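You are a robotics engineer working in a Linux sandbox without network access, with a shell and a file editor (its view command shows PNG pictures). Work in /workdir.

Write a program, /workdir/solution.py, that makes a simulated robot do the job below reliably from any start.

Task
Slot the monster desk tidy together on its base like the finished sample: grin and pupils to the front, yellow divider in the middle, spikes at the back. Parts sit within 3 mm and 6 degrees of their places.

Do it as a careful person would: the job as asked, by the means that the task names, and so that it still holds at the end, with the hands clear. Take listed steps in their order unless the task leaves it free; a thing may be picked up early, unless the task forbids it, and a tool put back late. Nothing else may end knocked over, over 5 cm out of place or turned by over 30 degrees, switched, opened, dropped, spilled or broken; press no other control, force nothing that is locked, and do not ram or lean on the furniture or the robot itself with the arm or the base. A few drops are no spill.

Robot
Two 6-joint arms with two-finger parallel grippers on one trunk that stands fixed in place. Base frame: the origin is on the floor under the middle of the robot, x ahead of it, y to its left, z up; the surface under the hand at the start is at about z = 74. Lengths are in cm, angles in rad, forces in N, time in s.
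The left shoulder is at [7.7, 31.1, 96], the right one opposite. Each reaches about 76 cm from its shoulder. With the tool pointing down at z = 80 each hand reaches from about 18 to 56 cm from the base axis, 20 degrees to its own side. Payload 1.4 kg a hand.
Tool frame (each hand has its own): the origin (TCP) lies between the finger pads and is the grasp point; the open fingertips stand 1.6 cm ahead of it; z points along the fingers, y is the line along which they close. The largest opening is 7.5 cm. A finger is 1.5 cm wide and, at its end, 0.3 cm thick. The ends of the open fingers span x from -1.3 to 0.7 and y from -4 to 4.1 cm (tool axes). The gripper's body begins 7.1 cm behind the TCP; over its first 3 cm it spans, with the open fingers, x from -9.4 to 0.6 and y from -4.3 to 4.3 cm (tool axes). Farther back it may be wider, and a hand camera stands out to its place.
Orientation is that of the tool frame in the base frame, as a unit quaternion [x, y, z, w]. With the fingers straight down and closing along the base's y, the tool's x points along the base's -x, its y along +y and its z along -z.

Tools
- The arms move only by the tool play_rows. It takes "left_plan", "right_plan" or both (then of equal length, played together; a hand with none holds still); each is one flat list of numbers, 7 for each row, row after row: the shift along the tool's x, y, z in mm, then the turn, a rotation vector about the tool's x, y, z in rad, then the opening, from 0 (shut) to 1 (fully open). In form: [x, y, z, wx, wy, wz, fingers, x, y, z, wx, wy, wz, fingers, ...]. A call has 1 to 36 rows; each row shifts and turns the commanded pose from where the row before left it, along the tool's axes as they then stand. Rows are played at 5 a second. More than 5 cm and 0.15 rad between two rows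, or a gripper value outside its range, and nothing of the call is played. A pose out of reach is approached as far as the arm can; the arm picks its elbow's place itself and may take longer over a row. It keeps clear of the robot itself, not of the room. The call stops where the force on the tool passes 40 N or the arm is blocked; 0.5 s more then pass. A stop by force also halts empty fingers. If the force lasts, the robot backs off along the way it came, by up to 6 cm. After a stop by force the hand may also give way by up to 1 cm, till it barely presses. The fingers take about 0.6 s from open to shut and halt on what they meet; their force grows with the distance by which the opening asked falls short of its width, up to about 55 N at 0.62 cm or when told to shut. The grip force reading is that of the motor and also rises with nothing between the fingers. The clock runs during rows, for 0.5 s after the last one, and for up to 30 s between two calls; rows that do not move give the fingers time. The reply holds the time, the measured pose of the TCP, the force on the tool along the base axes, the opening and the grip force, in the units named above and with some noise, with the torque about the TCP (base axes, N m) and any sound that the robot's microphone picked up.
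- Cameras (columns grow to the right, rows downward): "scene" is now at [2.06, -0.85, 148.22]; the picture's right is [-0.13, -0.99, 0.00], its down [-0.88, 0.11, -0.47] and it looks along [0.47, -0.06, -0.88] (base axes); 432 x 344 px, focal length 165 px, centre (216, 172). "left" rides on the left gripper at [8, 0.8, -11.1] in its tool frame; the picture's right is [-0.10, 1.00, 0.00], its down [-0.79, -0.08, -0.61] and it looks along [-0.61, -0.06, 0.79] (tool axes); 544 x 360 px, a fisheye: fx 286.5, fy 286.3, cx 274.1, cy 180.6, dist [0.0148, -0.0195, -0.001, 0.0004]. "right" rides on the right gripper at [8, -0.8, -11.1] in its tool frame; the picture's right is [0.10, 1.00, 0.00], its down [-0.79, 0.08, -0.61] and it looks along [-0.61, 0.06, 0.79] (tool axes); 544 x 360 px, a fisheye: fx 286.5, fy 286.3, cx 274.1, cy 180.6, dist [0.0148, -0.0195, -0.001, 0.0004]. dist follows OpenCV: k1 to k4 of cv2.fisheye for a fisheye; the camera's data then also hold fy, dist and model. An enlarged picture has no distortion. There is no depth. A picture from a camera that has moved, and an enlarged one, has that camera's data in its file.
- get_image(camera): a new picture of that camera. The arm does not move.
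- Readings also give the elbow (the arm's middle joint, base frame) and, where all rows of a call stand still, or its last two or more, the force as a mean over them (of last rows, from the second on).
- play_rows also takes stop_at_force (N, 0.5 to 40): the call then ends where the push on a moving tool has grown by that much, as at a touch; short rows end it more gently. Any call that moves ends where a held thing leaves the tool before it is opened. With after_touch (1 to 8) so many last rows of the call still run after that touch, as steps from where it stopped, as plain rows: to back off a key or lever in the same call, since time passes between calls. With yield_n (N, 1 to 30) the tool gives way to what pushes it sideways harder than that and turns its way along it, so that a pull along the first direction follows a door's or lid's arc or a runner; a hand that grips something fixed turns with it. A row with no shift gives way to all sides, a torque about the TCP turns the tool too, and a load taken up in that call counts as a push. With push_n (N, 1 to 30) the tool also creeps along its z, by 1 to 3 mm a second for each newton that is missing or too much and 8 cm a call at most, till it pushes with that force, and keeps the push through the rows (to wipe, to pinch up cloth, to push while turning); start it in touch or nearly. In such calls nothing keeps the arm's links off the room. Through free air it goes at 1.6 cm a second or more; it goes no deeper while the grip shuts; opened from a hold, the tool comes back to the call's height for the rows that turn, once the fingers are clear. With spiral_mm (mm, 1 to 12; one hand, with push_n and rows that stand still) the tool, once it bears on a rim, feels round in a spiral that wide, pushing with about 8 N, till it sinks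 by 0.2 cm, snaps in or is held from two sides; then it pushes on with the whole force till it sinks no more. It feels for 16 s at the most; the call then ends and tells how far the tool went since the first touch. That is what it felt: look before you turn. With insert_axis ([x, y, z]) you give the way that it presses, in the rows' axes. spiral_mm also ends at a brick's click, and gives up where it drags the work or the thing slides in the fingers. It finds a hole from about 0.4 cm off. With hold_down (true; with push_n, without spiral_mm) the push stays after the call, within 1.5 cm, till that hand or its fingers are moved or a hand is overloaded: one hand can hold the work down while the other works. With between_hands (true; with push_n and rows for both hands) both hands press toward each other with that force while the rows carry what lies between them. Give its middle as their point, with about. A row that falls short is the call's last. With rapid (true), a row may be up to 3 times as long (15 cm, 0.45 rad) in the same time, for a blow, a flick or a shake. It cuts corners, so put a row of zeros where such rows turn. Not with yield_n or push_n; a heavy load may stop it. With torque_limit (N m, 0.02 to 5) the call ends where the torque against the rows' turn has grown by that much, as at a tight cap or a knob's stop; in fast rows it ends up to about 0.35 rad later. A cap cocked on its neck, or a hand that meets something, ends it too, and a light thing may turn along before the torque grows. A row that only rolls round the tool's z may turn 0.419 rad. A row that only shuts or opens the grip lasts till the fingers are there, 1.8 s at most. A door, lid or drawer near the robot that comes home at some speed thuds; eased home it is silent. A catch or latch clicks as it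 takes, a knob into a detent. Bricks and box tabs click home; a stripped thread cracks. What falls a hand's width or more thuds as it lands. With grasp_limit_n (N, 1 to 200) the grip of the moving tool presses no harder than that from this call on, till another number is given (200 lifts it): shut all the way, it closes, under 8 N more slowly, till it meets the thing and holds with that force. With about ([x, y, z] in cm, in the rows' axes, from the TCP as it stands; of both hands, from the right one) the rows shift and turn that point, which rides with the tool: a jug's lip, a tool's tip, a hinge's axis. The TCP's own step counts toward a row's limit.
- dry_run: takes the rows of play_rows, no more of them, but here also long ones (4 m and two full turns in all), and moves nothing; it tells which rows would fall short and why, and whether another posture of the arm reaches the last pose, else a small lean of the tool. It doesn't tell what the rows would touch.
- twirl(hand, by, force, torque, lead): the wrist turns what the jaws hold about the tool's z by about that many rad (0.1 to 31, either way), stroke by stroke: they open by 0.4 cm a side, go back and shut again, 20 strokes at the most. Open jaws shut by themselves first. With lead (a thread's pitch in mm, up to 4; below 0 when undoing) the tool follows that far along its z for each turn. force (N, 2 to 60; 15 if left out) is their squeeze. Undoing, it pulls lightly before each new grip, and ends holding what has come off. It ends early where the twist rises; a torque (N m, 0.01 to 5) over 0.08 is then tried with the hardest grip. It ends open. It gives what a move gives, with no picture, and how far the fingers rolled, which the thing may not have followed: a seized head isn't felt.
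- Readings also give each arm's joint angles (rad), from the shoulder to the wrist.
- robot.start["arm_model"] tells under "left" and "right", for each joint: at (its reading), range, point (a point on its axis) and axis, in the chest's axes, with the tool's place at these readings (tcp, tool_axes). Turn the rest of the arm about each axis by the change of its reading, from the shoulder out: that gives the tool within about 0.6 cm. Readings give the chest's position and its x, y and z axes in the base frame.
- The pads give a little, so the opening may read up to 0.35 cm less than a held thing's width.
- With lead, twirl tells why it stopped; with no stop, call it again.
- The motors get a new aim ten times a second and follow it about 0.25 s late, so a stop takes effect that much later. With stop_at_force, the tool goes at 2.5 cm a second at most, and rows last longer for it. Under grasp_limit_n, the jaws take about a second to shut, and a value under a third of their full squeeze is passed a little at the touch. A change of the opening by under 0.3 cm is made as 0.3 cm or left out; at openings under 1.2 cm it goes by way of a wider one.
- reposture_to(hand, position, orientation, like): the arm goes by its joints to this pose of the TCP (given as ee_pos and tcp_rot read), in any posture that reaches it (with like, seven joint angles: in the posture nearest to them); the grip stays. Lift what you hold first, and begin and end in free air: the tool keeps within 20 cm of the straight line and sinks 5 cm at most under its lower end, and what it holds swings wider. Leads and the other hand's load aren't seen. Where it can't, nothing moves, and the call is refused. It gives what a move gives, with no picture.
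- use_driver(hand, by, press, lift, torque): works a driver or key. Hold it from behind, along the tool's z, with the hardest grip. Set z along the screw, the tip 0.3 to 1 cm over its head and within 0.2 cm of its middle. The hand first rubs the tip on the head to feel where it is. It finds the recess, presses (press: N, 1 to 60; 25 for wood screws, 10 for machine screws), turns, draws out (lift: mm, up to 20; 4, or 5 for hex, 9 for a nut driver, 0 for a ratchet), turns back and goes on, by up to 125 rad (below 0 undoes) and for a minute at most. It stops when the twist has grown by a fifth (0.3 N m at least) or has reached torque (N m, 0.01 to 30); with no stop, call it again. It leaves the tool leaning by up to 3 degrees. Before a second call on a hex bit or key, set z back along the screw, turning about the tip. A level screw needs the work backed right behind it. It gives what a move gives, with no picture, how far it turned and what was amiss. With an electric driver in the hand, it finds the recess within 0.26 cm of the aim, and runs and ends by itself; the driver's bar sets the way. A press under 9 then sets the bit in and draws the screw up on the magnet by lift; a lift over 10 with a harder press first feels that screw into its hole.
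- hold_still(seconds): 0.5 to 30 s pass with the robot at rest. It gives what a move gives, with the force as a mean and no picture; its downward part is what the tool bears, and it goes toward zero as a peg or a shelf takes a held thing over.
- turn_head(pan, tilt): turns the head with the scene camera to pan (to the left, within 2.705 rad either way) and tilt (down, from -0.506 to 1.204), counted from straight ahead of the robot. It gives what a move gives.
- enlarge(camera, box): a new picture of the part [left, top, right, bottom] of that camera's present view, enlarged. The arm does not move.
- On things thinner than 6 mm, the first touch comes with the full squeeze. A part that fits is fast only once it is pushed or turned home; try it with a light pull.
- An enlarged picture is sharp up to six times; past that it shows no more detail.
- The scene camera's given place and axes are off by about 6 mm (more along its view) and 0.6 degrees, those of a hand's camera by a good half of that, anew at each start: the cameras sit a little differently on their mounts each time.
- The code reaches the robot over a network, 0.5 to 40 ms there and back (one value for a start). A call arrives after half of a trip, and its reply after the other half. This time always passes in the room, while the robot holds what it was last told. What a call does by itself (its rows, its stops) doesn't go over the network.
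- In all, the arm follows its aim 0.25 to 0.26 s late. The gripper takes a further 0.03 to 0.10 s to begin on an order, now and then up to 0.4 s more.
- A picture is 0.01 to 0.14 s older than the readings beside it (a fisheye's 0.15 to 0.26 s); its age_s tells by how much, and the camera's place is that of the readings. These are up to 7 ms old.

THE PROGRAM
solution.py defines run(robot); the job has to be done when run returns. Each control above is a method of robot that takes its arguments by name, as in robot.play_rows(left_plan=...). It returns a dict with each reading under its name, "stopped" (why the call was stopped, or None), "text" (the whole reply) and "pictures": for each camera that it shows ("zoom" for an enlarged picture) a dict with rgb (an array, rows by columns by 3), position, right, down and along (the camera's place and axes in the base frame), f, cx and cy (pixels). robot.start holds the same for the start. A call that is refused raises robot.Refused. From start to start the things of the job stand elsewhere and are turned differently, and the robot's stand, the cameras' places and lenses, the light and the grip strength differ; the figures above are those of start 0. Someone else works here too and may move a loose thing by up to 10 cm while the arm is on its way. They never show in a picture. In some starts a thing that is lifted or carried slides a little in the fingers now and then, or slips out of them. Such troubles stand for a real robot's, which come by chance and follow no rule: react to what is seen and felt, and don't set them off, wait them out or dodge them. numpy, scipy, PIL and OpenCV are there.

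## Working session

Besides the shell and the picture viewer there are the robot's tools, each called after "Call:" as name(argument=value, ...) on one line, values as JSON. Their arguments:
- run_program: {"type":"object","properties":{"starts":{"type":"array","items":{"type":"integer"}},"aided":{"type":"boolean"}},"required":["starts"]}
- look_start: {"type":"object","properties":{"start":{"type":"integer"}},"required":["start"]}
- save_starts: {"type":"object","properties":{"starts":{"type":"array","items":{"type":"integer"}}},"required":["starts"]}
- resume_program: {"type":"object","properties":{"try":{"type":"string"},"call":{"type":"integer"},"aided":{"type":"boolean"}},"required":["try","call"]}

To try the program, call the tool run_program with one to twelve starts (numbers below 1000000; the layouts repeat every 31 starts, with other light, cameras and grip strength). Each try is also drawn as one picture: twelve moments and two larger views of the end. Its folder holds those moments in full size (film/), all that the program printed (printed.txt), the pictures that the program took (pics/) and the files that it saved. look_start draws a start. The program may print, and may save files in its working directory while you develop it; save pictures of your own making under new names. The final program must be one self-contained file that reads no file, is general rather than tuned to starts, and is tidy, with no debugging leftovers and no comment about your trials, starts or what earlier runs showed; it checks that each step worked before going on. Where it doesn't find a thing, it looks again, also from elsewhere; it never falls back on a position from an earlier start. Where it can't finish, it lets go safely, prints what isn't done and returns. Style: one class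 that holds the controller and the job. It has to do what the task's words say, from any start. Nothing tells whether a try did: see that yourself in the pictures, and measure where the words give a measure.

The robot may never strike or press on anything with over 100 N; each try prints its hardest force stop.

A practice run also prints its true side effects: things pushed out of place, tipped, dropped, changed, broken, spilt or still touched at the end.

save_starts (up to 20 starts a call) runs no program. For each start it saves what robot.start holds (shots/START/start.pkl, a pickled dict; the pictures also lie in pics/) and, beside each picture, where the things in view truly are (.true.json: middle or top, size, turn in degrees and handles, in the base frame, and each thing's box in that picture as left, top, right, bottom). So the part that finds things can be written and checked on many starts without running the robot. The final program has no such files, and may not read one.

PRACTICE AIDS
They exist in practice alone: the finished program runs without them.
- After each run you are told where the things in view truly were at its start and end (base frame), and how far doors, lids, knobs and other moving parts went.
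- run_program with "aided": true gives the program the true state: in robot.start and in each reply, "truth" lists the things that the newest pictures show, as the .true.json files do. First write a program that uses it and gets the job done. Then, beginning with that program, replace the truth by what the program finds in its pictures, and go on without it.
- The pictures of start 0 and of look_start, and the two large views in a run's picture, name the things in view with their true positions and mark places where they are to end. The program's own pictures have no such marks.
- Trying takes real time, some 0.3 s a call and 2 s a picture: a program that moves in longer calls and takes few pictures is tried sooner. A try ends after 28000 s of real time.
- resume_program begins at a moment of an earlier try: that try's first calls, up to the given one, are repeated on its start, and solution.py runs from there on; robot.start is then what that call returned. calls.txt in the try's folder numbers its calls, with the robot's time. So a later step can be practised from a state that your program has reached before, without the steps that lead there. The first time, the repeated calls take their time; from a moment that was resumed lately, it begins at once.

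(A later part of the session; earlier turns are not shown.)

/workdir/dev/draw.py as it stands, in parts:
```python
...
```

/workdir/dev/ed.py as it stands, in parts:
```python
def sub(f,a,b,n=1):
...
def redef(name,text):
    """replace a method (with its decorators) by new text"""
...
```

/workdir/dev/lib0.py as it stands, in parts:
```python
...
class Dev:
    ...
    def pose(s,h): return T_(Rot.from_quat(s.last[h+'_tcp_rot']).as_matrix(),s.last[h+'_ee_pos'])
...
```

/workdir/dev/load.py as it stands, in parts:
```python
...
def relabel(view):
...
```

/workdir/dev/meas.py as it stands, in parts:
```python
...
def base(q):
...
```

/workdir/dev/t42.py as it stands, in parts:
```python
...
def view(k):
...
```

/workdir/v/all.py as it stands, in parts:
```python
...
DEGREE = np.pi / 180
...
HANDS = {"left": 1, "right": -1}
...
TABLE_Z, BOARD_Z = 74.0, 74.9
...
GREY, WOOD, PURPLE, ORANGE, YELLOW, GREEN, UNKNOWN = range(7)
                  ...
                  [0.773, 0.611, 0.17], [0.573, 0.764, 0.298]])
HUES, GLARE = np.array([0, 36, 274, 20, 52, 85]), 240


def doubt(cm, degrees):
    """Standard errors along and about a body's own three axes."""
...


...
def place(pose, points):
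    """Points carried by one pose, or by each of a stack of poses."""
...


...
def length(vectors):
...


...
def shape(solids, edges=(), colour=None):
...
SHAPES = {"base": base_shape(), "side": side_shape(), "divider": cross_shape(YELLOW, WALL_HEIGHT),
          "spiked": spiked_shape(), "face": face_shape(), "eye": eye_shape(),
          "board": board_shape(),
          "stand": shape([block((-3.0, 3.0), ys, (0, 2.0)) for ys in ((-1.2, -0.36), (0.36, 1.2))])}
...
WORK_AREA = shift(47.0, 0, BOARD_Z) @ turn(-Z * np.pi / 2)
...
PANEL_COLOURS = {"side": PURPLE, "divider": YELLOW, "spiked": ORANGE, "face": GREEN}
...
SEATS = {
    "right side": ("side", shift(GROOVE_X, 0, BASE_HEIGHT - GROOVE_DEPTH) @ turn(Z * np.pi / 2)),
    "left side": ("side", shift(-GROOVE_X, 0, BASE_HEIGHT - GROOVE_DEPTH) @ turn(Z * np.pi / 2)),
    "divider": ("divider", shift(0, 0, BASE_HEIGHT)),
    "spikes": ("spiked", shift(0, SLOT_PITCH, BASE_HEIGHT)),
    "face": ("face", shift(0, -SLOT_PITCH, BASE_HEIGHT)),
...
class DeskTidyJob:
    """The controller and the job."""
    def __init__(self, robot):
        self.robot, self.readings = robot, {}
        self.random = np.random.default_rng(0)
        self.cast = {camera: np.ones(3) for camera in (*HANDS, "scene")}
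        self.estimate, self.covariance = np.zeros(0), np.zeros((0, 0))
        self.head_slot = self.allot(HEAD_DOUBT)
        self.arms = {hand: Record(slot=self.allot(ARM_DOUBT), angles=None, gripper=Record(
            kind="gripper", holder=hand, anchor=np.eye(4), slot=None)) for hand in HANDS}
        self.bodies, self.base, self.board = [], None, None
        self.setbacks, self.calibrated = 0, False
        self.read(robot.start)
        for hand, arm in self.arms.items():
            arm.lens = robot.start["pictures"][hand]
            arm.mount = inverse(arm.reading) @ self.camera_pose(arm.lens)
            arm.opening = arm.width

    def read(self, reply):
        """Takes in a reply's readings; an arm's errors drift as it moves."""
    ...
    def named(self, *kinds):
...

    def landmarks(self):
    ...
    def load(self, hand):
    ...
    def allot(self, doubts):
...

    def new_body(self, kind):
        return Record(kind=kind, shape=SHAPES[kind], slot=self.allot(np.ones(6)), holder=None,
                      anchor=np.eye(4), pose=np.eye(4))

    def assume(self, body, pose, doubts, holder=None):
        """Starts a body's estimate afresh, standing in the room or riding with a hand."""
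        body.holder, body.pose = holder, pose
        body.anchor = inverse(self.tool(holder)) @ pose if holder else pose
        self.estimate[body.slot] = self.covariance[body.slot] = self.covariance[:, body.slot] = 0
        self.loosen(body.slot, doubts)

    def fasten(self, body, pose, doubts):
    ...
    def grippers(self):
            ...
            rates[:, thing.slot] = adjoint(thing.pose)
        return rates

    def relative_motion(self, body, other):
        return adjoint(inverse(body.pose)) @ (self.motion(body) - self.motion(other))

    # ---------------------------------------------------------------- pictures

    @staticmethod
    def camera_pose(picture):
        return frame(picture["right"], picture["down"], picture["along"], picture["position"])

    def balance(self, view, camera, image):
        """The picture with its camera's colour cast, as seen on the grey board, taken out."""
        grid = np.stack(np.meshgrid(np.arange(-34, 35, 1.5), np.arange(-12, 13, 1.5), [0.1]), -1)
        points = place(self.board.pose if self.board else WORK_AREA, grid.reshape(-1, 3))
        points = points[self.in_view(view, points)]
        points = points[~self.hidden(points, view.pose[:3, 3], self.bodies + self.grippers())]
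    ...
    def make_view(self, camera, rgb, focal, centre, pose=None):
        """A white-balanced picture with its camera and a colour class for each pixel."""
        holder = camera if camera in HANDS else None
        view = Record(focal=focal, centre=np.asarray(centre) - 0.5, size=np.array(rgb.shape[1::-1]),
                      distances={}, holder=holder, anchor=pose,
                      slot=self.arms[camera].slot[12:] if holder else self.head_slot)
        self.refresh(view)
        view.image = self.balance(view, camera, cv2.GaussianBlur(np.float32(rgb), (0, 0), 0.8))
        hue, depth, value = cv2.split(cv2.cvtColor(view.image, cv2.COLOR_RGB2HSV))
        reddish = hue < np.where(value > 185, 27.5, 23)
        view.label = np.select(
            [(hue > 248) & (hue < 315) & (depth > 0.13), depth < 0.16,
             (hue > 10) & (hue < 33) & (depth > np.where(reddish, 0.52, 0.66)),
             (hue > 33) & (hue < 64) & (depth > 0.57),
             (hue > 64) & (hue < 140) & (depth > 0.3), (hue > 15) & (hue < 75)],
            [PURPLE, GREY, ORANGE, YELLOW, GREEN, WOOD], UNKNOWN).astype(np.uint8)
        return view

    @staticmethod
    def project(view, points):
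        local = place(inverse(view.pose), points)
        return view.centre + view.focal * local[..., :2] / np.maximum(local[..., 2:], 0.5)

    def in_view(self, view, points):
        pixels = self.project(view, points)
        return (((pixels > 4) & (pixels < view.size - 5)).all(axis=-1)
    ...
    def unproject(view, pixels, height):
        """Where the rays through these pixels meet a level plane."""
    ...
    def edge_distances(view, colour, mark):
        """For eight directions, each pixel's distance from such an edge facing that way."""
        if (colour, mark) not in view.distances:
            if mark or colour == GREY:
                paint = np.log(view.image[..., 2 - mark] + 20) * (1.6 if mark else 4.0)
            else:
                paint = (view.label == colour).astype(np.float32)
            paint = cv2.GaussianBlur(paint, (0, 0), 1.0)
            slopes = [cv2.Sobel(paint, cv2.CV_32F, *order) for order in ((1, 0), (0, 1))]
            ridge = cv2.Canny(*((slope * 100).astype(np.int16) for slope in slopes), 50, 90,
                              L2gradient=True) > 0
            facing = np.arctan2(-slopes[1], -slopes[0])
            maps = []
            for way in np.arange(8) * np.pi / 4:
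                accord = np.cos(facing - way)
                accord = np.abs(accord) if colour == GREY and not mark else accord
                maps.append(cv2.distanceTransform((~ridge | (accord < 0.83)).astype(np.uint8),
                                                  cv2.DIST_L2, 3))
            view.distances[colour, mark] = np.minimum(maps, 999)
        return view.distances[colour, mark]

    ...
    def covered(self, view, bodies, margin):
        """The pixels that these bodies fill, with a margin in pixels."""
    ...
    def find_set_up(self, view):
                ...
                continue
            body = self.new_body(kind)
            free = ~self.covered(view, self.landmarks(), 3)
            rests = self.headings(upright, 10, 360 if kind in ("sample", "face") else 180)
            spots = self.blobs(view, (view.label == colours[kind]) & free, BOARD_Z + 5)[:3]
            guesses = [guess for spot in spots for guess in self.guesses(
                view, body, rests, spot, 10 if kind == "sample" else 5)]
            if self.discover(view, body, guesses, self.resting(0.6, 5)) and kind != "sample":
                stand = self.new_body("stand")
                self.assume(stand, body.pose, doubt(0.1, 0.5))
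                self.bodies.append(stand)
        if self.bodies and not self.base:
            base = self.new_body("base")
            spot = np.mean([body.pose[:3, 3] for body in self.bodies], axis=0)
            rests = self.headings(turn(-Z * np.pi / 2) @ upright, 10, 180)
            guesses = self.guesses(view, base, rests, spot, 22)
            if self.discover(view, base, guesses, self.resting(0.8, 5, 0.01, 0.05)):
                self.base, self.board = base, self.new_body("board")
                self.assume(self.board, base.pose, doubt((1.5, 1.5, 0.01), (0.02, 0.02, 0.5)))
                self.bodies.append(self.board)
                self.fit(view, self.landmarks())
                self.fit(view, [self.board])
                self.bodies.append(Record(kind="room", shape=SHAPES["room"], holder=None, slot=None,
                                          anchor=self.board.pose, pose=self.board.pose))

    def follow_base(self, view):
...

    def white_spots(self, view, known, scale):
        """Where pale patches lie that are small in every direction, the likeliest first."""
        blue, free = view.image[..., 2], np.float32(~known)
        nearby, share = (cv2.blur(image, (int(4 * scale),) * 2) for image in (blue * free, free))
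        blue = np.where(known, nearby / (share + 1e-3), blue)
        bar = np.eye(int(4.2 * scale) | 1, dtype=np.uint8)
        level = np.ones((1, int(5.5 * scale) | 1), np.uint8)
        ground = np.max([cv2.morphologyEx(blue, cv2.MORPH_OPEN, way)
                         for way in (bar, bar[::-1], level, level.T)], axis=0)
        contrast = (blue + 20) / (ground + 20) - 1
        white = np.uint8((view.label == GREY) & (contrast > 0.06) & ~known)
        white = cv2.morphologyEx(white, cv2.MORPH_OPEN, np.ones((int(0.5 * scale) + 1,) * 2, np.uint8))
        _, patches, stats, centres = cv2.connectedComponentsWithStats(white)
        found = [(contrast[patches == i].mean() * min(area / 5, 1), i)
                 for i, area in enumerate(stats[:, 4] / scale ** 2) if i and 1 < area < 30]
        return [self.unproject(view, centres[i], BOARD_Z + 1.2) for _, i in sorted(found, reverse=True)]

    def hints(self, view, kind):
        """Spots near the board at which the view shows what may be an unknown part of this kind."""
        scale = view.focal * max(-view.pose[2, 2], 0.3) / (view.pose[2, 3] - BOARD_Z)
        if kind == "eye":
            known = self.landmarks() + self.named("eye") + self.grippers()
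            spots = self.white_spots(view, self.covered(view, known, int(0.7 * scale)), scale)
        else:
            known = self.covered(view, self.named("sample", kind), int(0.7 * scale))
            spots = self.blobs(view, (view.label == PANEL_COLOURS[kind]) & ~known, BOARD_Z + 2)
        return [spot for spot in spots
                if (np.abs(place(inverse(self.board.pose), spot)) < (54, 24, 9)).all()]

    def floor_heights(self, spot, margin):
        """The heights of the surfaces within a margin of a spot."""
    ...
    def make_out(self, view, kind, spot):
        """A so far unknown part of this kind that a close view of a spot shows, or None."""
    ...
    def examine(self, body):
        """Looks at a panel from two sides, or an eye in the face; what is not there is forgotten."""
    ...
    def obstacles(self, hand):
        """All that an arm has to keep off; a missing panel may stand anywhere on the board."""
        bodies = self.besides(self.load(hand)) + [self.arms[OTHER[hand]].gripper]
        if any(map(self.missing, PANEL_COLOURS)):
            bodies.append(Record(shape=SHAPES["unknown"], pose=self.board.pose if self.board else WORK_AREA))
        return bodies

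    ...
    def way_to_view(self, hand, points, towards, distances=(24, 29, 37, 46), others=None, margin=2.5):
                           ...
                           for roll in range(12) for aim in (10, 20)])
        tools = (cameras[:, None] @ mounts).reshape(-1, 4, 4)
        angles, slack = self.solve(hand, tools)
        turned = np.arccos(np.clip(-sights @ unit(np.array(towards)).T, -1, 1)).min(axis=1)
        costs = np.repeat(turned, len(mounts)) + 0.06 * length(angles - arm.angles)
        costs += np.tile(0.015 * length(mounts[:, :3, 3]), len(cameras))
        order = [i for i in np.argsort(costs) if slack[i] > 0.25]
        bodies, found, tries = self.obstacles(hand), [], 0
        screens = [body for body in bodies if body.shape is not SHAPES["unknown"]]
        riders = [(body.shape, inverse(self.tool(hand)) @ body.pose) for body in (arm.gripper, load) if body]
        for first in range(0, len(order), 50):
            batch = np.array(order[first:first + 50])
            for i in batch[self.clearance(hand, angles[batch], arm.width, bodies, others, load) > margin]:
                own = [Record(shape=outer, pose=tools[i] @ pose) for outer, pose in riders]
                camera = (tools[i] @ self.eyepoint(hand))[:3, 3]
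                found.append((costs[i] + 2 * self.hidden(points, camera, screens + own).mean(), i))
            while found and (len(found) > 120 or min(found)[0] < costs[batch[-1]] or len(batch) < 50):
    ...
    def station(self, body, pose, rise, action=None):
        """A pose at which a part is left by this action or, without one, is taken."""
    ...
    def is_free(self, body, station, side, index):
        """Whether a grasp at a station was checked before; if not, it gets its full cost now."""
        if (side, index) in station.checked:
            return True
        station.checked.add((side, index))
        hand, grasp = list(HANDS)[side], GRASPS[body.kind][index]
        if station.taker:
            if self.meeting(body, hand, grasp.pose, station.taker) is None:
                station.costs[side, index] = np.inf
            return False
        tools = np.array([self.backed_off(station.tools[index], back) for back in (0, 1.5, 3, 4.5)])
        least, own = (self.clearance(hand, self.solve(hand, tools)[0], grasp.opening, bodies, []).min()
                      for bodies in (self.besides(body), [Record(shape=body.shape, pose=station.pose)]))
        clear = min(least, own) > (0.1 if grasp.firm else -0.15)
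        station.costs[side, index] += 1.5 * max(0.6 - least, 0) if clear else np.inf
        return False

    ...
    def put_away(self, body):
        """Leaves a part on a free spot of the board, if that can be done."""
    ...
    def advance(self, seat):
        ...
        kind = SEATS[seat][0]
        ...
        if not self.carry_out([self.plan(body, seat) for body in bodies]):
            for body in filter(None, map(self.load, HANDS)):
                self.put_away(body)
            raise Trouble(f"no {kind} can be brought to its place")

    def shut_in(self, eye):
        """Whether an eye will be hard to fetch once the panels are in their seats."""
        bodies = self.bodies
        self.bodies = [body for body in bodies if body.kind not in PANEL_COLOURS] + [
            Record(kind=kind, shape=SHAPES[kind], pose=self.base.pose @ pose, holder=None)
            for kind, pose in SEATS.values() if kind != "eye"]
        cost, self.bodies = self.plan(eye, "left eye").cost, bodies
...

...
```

View /workdir/v/m.png

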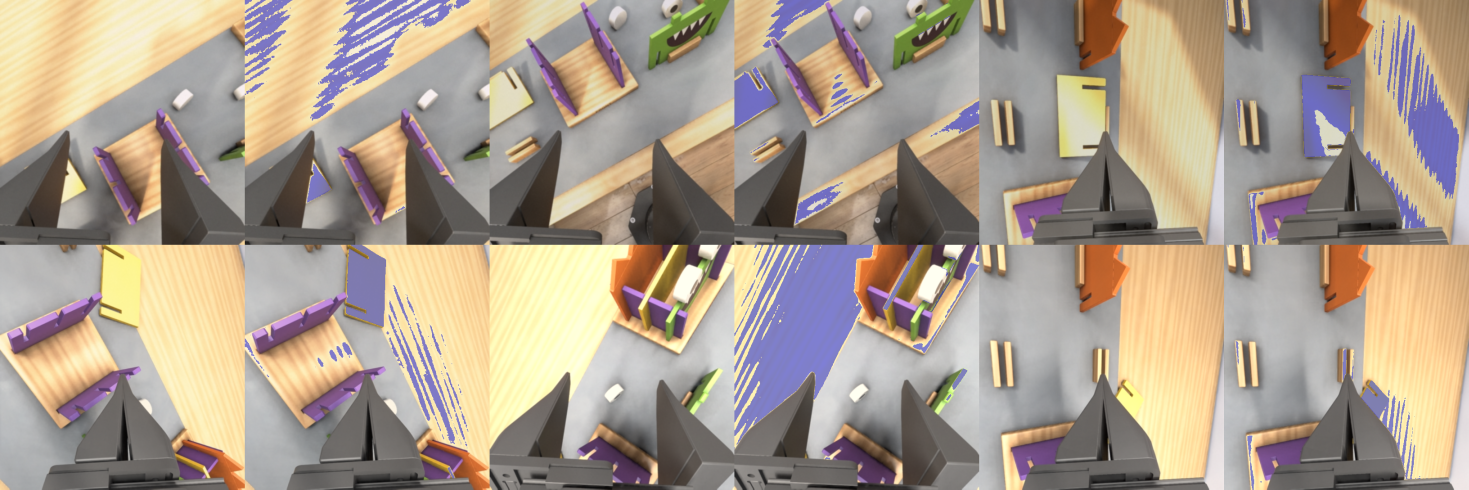

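```bash
cd /workdir; cat > v/e.py <<'E'
exec(open('dev/ed.py').read())
sub('10',"""HUES, GLARE = np.array([0, 36, 274, 20, 52, 85]), 240
""","""HUES, GLARE = np.array([0, 36, 274, 20, 52, 85]), 240
# The hues that are left of the paints where a sheen washes them out.
SHEEN_HUES = {WOOD: (0, 0), PURPLE: (250, 320), ORANGE: (10, 29), YELLOW: (50, 66), GREEN: (66, 120)}
""")
sub('30',"""            [PURPLE, GREY, ORANGE, YELLOW, GREEN, WOOD], UNKNOWN).astype(np.uint8)
        return view
""","""            [PURPLE, GREY, ORANGE, YELLOW, GREEN, WOOD], UNKNOWN).astype(np.uint8)
        view.sheen = np.where((depth > 0.09) & (value > 170), hue, 0)
        return view

    @staticmethod
    def paint(view, colour):
        \"\"\"One where a view shows a colour, and a half where it may show it washed out.\"\"\"
        low, high = SHEEN_HUES[colour]
        return np.float32(np.maximum(view.label == colour, ((view.sheen > low) & (view.sheen < high)) / 2))
""")
sub('30',"""    @staticmethod
    def edge_distances(view, colour, mark):""","""    def edge_distances(self, view, colour, mark):""")
sub('30',"paint = (view.label == colour).astype(np.float32)","paint = self.paint(view, colour)")
redef('blobs','''
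    def blobs(self, view, mask, height, width=3):
        """Where patches of a mask lie if they are at that height, those of a panel's size first."""
        mask = cv2.morphologyEx(np.uint8(mask), cv2.MORPH_OPEN, np.ones((width, width), np.uint8))
        _, _, stats, centres = cv2.connectedComponentsWithStats(mask)
        spots = self.unproject(view, centres[1:], height)
        areas = stats[1:, 4] * ((spots - view.pose[:3, 3]) @ view.pose[:3, 2] / view.focal) ** 2
        return [spots[i] for i in np.argsort(np.abs(areas - 120))[:8] if 4 < areas[i] < 300]
''')
sub('40',"""            spots = self.blobs(view, (view.label == PANEL_COLOURS[kind]) & ~known, BOARD_Z + 2)
""","""            paint, spots = self.paint(view, PANEL_COLOURS[kind]) * ~known, []
            for mask, width in ((paint > 0, int(2 * scale)), (paint == 1, 3)):
                spots += [spot for spot in self.blobs(view, mask, BOARD_Z + 2, width)
                          if all(length(spot - other) > 3 for other in spots)]
""")
E
python3 v/e.py; cat >> dev/load.py <<'E'
    view.sheen=np.where((depth>0.09)&(value>170),hue,0)
E
cat > dev/t49.py <<'E'
# make_out on dumped views of panels whose middle is in view; prints failures
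exec(open('/workdir/dev/load.py').read())
n=ok=0
for f in sorted(sum((glob.glob(f'/workdir/runs/{p}/mo*.pkl') for p in sys.argv[2:]),[]))[int(sys.argv[1])::2]:
    d,view,kind,*spot=pickle.load(open(f,'rb'))
    if kind=='eye': continue
    j=DeskTidyJob.__new__(DeskTidyJob); j.__dict__=d; relabel(view)
    tr=[t for t in d.get('truth') or [] if kind in t['name'] and all(length(place(b.pose,b.shape.middle)-t['centre'])>3 for b in j.named(kind))]
    if not tr or not spot: continue
    c=np.array(tr[0]['centre'],float)
    if length((c-spot[0])[:2])>9 or ('152' in f and int(f.split('mo')[-1][:-4])>300): continue
    H=j.hints(view,kind); t=time.process_time(); b=j.make_out(view,kind,spot[0]); n+=1
    good=b and length(place(b.pose,b.shape.middle)-c)<2.2 and abs(abs(b.pose[2,2])-abs(np.cos(tr[0]['tilt']*DEGREE)))<0.15; ok+=bool(good)
    if not good or '041' in f: print(f[14:],kind,'OK' if good else 'BAD','hints',[round(length((h-c)[:2]),1) for h in H[:4]],b and f"{b.support:.2f}/{len(b.spots)} at {place(b.pose,b.shape.middle).round(1)} tilt {np.degrees(np.arccos(b.pose[2,2])):.0f}",c,tr[0]['tilt'],f"cpu {time.process_time()-t:.0f}",flush=True)
print(ok,n)
E
(python3 dev/t49.py 0 '04*' > v/a.txt 2>&1 &  python3 dev/t49.py 1 '04*' > v/b.txt 2>&1; wait); cat v/a.txt v/b.txt | sed 's/np.float64//g' | sort | cut -c1-170
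```

```text
040_start129/mo421.pkl face BAD hints [(5.7), (6.1), (3.1), (2.6)] None [ 41.3 -23.3  79.5] 5 cpu 15
040_start134/mo642.pkl face BAD hints [(6.3), (4.8), (3.1), (2.8)] None [ 44.9 -17.3  79.5] 7 cpu 15
041_start110/mo213.pkl divider OK hints [(1.0)] 0.91/165 at [66.9 13.8 75.3] tilt 94 [66.5 14.  75.1] 95 cpu 11
041_start110/mo246.pkl divider OK hints [(1.0)] 0.81/176 at [65.9 13.8 77.1] tilt 102 [66.5 14.  75.1] 95 cpu 10
041_start110/mo260.pkl divider OK hints [(1.7)] 0.91/140 at [67.1 13.9 75.1] tilt 93 [66.5 14.  75.1] 95 cpu 10
041_start110/mo289.pkl divider OK hints [(0.9)] 0.94/129 at [66.9 13.8 75.2] tilt 94 [66.5 14.  75.1] 95 cpu 10
041_start110/mo322.pkl divider OK hints [(1.0)] 0.89/165 at [66.9 13.8 75.3] tilt 95 [66.5 14.  75.1] 95 cpu 10
041_start110/mo363.pkl divider OK hints [(1.0)] 0.85/160 at [66.9 13.8 75.3] tilt 95 [66.5 14.  75.1] 95 cpu 10
041_start110/mo396.pkl divider OK hints [(1.0)] 0.90/213 at [66.9 13.8 75.3] tilt 95 [66.5 14.  75.1] 95 cpu 10
041_start110/mo437.pkl divider OK hints [(0.9)] 0.88/79 at [66.9 13.8 75.3] tilt 95 [66.5 14.  75.1] 95 cpu 11
041_start110/mo470.pkl divider OK hints [(0.9)] 0.82/127 at [66.9 13.8 75.3] tilt 95 [66.5 14.  75.1] 95 cpu 11
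041_start110/mo511.pkl divider OK hints [(1.0)] 0.80/192 at [67.2 13.7 75. ] tilt 98 [66.5 14.  75.1] 95 cpu 12
041_start110/mo544.pkl divider OK hints [(0.9)] 0.85/159 at [66.9 13.8 75.3] tilt 95 [66.5 14.  75.1] 95 cpu 13
041_start110/mo585.pkl divider OK hints [(1.0)] 0.89/153 at [66.9 13.8 75.2] tilt 94 [66.5 14.  75.1] 95 cpu 15
041_start110/mo618.pkl divider OK hints [(1.0)] 0.87/177 at [66.9 13.8 75.2] tilt 95 [66.5 14.  75.1] 95 cpu 15
041_start110/mo659.pkl divider OK hints [(1.0)] 0.89/111 at [66.9 13.7 75.3] tilt 95 [66.5 14.  75.1] 95 cpu 14
041_start110/mo692.pkl divider OK hints [(1.0)] 0.87/180 at [66.9 13.8 75.3] tilt 95 [66.5 14.  75.1] 95 cpu 17
041_start110/mo733.pkl divider OK hints [(0.9)] 0.84/210 at [66.9 13.8 75.3] tilt 94 [66.5 14.  75.1] 95 cpu 18
041_start110/mo766.pkl divider OK hints [(0.9)] 0.87/146 at [66.4 13.8 76.2] tilt 98 [66.5 14.  75.1] 95 cpu 19
041_start110/mo807.pkl divider OK hints [(1.0)] 0.87/154 at [66.8 13.7 75.4] tilt 95 [66.5 14.  75.1] 95 cpu 19
041_start110/mo83.pkl side OK hints [(2.1)] 0.99/262 at [45.  25.  79.3] tilt 0 [44.5 24.9 79.2] 0 cpu 6
041_start110/mo840.pkl divider OK hints [(1.0)] 0.88/124 at [66.9 13.8 75.4] tilt 95 [66.5 14.  75.1] 95 cpu 24
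041_start110/mo881.pkl divider OK hints [(0.9)] 0.86/125 at [66.9 13.8 75.3] tilt 95 [66.5 14.  75.1] 95 cpu 23
041_start110/mo914.pkl divider OK hints [(0.9)] 0.88/192 at [66.9 13.8 75.3] tilt 95 [66.5 14.  75.1] 95 cpu 26
041_start127/mo192.pkl divider OK hints [(2.1)] 0.91/106 at [67.5 21.3 75. ] tilt 90 [67. 20. 75.] 98 cpu 10
041_start127/mo318.pkl spiked OK hints [(1.0)] 0.88/320 at [52.2 35.2 77.4] tilt 89 [51.5 34.2 77.2] 90 cpu 6
041_start134/mo231.pkl divider OK hints [(3.0)] 0.93/225 at [61.2 15.1 79. ] tilt 5 [60.8 14.7 78.9] 5 cpu 6
041_start134/mo379.pkl spiked OK hints [(0.4)] 0.89/312 at [51.7 21.5 76.7] tilt 91 [51.6 21.1 76.2] 90 cpu 7
041_start134/mo511.pkl face OK hints [(3.7), (3.5)] 0.84/151 at [ 46.8 -19.   79.5] tilt 3 [ 46.3 -19.2  79.5] 4 cpu 13
041_start139/mo183.pkl divider OK hints [(2.3)] 0.92/248 at [65.3 10.7 78.9] tilt 5 [65.7  9.6 78.9] 5 cpu 6
041_start139/mo334.pkl spiked OK hints [(2.4)] 0.80/305 at [66.7 16.1 76.5] tilt 90 [67.4 14.9 76.7] 90 cpu 7
041_start139/mo561.pkl face OK hints [(0.7)] 0.81/198 at [ 50.  -24.7  77.3] tilt 89 [ 50.3 -25.5  77.2] 90 cpu 6
041_start146/mo205.pkl divider OK hints [(2.4)] 0.99/149 at [65.5 15.1 79. ] tilt 6 [65.3 14.7 78.9] 5 cpu 6
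041_start152/mo189.pkl divider OK hints [(0.7)] 0.85/199 at [56.7 19.9 76.5] tilt 104 [56.4 20.4 76.3] 107 cpu 7
041_start152/mo221.pkl divider OK hints [(0.7)] 0.86/252 at [56.7 19.9 76.5] tilt 104 [56.4 20.4 76.3] 107 cpu 6
041_start152/mo261.pkl divider OK hints [(0.7)] 0.85/197 at [56.7 19.9 76.5] tilt 102 [56.4 20.4 76.3] 107 cpu 6
041_start152/mo293.pkl divider OK hints [(0.8)] 0.86/124 at [56.7 20.  76.6] tilt 102 [56.4 20.4 76.3] 107 cpu 7
041_start154/mo69.pkl side OK hints [(2.5)] 0.99/185 at [39.4 25.9 79.3] tilt 0 [39.5 24.7 79.2] 0 cpu 6
041_start154/mo725.pkl divider BAD hints [(17.3), (9.5)] 0.94/63 at [ 57.6 -12.5  80.8] tilt 89 [ 51.8 -16.2 104.5] 61 cpu 18
041_start154/mo727.pkl divider BAD hints [(8.8)] 0.87/66 at [ 37.9 -10.2  78.7] tilt 22 [ 32.4 -16.  103.7] 80 cpu 5
041_start154/mo809.pkl divider BAD hints [(2.9)] 0.93/28 at [49.2  8.4 78.8] tilt 155 [46.1  7.  80.3] 0 cpu 5
041_start154/mo817.pkl divider BAD hints [(2.9), (8.0)] 0.84/40 at [49.   8.4 77.1] tilt 73 [46.1  7.  80.3] 0 cpu 11
041_start154/mo864.pkl divider BAD hints [(2.5), (7.8)] 0.88/153 at [46.1  8.2 80.8] tilt 60 [46.1  7.  80.3] 0 cpu 11
041_start97/mo167.pkl divider OK hints [(4.0)] 0.90/227 at [60.2 30.2 77.9] tilt 91 [60.6 29.4 77.2] 90 cpu 6
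041_start97/mo314.pkl spiked OK hints [(0.9)] 0.83/252 at [49.6 46.6 76.6] tilt 77 [49.6 45.8 76.4] 78 cpu 6
041_start97/mo447.pkl face OK hints [(4.4)] 0.97/231 at [46.2 -5.  79.5] tilt 0 [46.  -5.5 79.5] 0 cpu 7
30 34
32 35
```

```bash
cd /workdir; cat > v/e.py <<'E'
exec(open('dev/ed.py').read())
redef('blobs','''
    def blobs(self, view, paint, height):
        """Where patches of paint lie if they are at that height, those of a panel's size first."""
        found, spots = [], []
        for mask, width in ((paint == 1, 3), (paint > 0, int(1.5 * self.scale(view)))):
            mask = cv2.morphologyEx(np.uint8(mask), cv2.MORPH_OPEN, np.ones((width, width), np.uint8))
            _, _, stats, centres = cv2.connectedComponentsWithStats(mask)
            places = self.unproject(view, centres, height)
            areas = stats[:, 4] * ((places - view.pose[:3, 3]) @ view.pose[:3, 2] / view.focal) ** 2
            found += [(abs(area - 130), *spot) for area, spot in zip(areas[1:], places[1:]) if 4 < area < 400]
        for _, *spot in sorted(found):
            if all(length(other - spot) > 3 for other in spots):
                spots.append(np.array(spot))
        return spots

    @staticmethod
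    def scale(view):
        """Roughly how many pixels a centimetre of the board takes up."""
        return view.focal * max(-view.pose[2, 2], 0.3) / (view.pose[2, 3] - BOARD_Z)
''')
redef('hints','''
    def hints(self, view, kind):
        """Spots near the board at which the view shows what may be an unknown part of this kind."""
        margin = int(0.7 * self.scale(view))
        if kind == "eye":
            known = self.covered(view, self.landmarks() + self.named("eye") + self.grippers(), margin)
            spots = self.white_spots(view, known)
        else:
            known = self.covered(view, self.named("sample", "base", kind), margin)
            spots = self.blobs(view, self.paint(view, PANEL_COLOURS[kind]) * ~known, BOARD_Z + 2)
        return [spot for spot in spots
                if (np.abs(place(inverse(self.board.pose), spot)) < (54, 24, 9)).all()]
'''.replace('"sample", "base", kind','"sample", kind'))
sub('40',"def white_spots(self, view, known, scale):","def white_spots(self, view, known):")
sub('40',"blue, free = view.image[..., 2], np.float32(~known)","blue, free, scale = view.image[..., 2], np.float32(~known), self.scale(view)")
sub('20',"""        self.bodies, self.base, self.board = [], None, None
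""","""        self.slots = [self.allot(np.ones(6)) for _ in ("sample", "board", "base", *SEATS)]
        self.bodies, self.base, self.board = [], None, None
""")
redef('new_body','''
    def new_body(self, kind):
        slot = next(slot for slot in self.slots if all(body.slot is not slot for body in self.bodies))
        return Record(kind=kind, shape=SHAPES[kind], slot=slot, holder=None, anchor=np.eye(4),
                      pose=np.eye(4))

    @staticmethod
    def fixture(kind, pose):
        """A body that is only kept clear of."""
        return Record(kind=kind, shape=SHAPES[kind], slot=None, holder=None, anchor=pose, pose=pose)
''')
sub('40',"""                stand = self.new_body("stand")
                self.assume(stand, body.pose, doubt(0.1, 0.5))
                self.bodies.append(stand)
""","""                self.bodies.append(self.fixture("stand", body.pose))
""")
sub('40',"""                self.bodies.append(Record(kind="room", shape=SHAPES["room"], holder=None, slot=None,
                                          anchor=self.board.pose, pose=self.board.pose))
""","""                self.bodies.append(self.fixture("room", self.board.pose))
""")
sub('50',"""bodies.append(Record(shape=SHAPES["unknown"], pose=self.board.pose if self.board else WORK_AREA))""","""bodies.append(self.fixture("unknown", self.board.pose if self.board else WORK_AREA))""")
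sub('50',"""if body.shape is not SHAPES["unknown"]]""","""if body.kind != "unknown"]""")
sub('60',"[Record(shape=body.shape, pose=station.pose)]","[self.fixture(body.kind, station.pose)]")
sub('70',"""            Record(kind=kind, shape=SHAPES[kind], pose=self.base.pose @ pose, holder=None)
            for kind, pose in SEATS.values() if kind != "eye"]""","""            self.fixture(kind, self.base.pose @ pose) for kind, pose in SEATS.values() if kind != "eye"]""")
sub('70',"""            for body in filter(None, map(self.load, HANDS)):
                self.put_away(body)
            raise""","""            for body in filter(None, map(self.load, HANDS)):
                self.put_away(body)
            for body in bodies:
                if not body.holder:
                    self.examine(body)
            raise""")
E
python3 v/e.py; cat >> dev/load.py <<'E'
def legacy(j):
    if not hasattr(j,'slots'): j.slots=[j.allot(np.ones(6)) for _ in range(3)]
E
sed -i 's/relabel(view)$/relabel(view); legacy(j)/; s/if not good or .041. in f:/if not good:/' dev/t49.py; sed -i "s/('152' in f and/(('152' in f or '110' in f or '154' in f) and/" dev/t49.py
(python3 dev/t49.py 0 '04*' > v/a.txt 2>&1 &  python3 dev/t49.py 1 '04*' > v/b.txt 2>&1; wait); cat v/a.txt v/b.txt | sed 's/np.float64//g' | sort | cut -c1-170; ls dev/*.py | tr '\n' ' '; grep -l "find_set_up" dev/*.py
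```

```text
041_start97/mo167.pkl divider BAD hints [(4.0), (18.5)] 0.82/52 at [57.7 28.1 80.9] tilt 86 [60.6 29.4 77.2] 90 cpu 10
21 21
25 26
dev/att.py dev/draw.py dev/e1.py dev/e2.py dev/e3.py dev/e4.py dev/e5.py dev/ed.py dev/fixtruth.py dev/harness.py dev/heads.py dev/lib0.py dev/load.py dev/meas.py dev/montage.py dev/raw.py dev/synth.py dev/t1.py dev/t10.py dev/t11.py dev/t12.py dev/t13.py dev/t14.py dev/t15.py dev/t16.py dev/t17.py dev/t18.py dev/t19.py dev/t2.py dev/t20.py dev/t21.py dev/t22.py dev/t3.py dev/t30.py dev/t31.py dev/t32.py dev/t33.py dev/t34.py dev/t35.py dev/t36.py dev/t37.py dev/t38.py dev/t39.py dev/t4.py dev/t40.py dev/t41.py dev/t42.py dev/t43.py dev/t44.py dev/t45.py dev/t46.py dev/t47.py dev/t48.py dev/t49.py dev/t5.py dev/t50.py dev/t51.py dev/t52.py dev/t6.py dev/t7.py dev/t8.py dev/t9.py dev/tr.py dev/x1.py dev/x10.py dev/x11.py dev/x12.py dev/x13.py dev/x2.py dev/x3.py dev/x4.py dev/x5.py dev/x6.py dev/x7.py dev/x8.py dev/x9.py dev/harness.py
dev/heads.py
```

```bash
cd /workdir; ls; wc -l src/*; cat dev/build.sh
```

```text
bak
dev
montage.py
pics
runs
shots
solution.py
src
start0
tab.py
tab2.py
v
   478 src/10_head.py
   140 src/20_class.py
   260 src/30_vision.py
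   282 src/40_survey.py
   259 src/50_motion.py
   208 src/60_plan.py
   355 src/70_job.py
     4 src/90_tail.py
  1986 total
#!/bin/bash
# build.sh [experiment file]: dev build with logging; without an argument, the final program
cd /workdir
if [ -z "$1" ]; then cat src/*.py > solution.py; else cat $(ls src/*.py | grep -v 90_) dev/draw.py dev/harness.py $1 > solution.py; fi
python3 -c "import ast;ast.parse(open('solution.py').read())"
```

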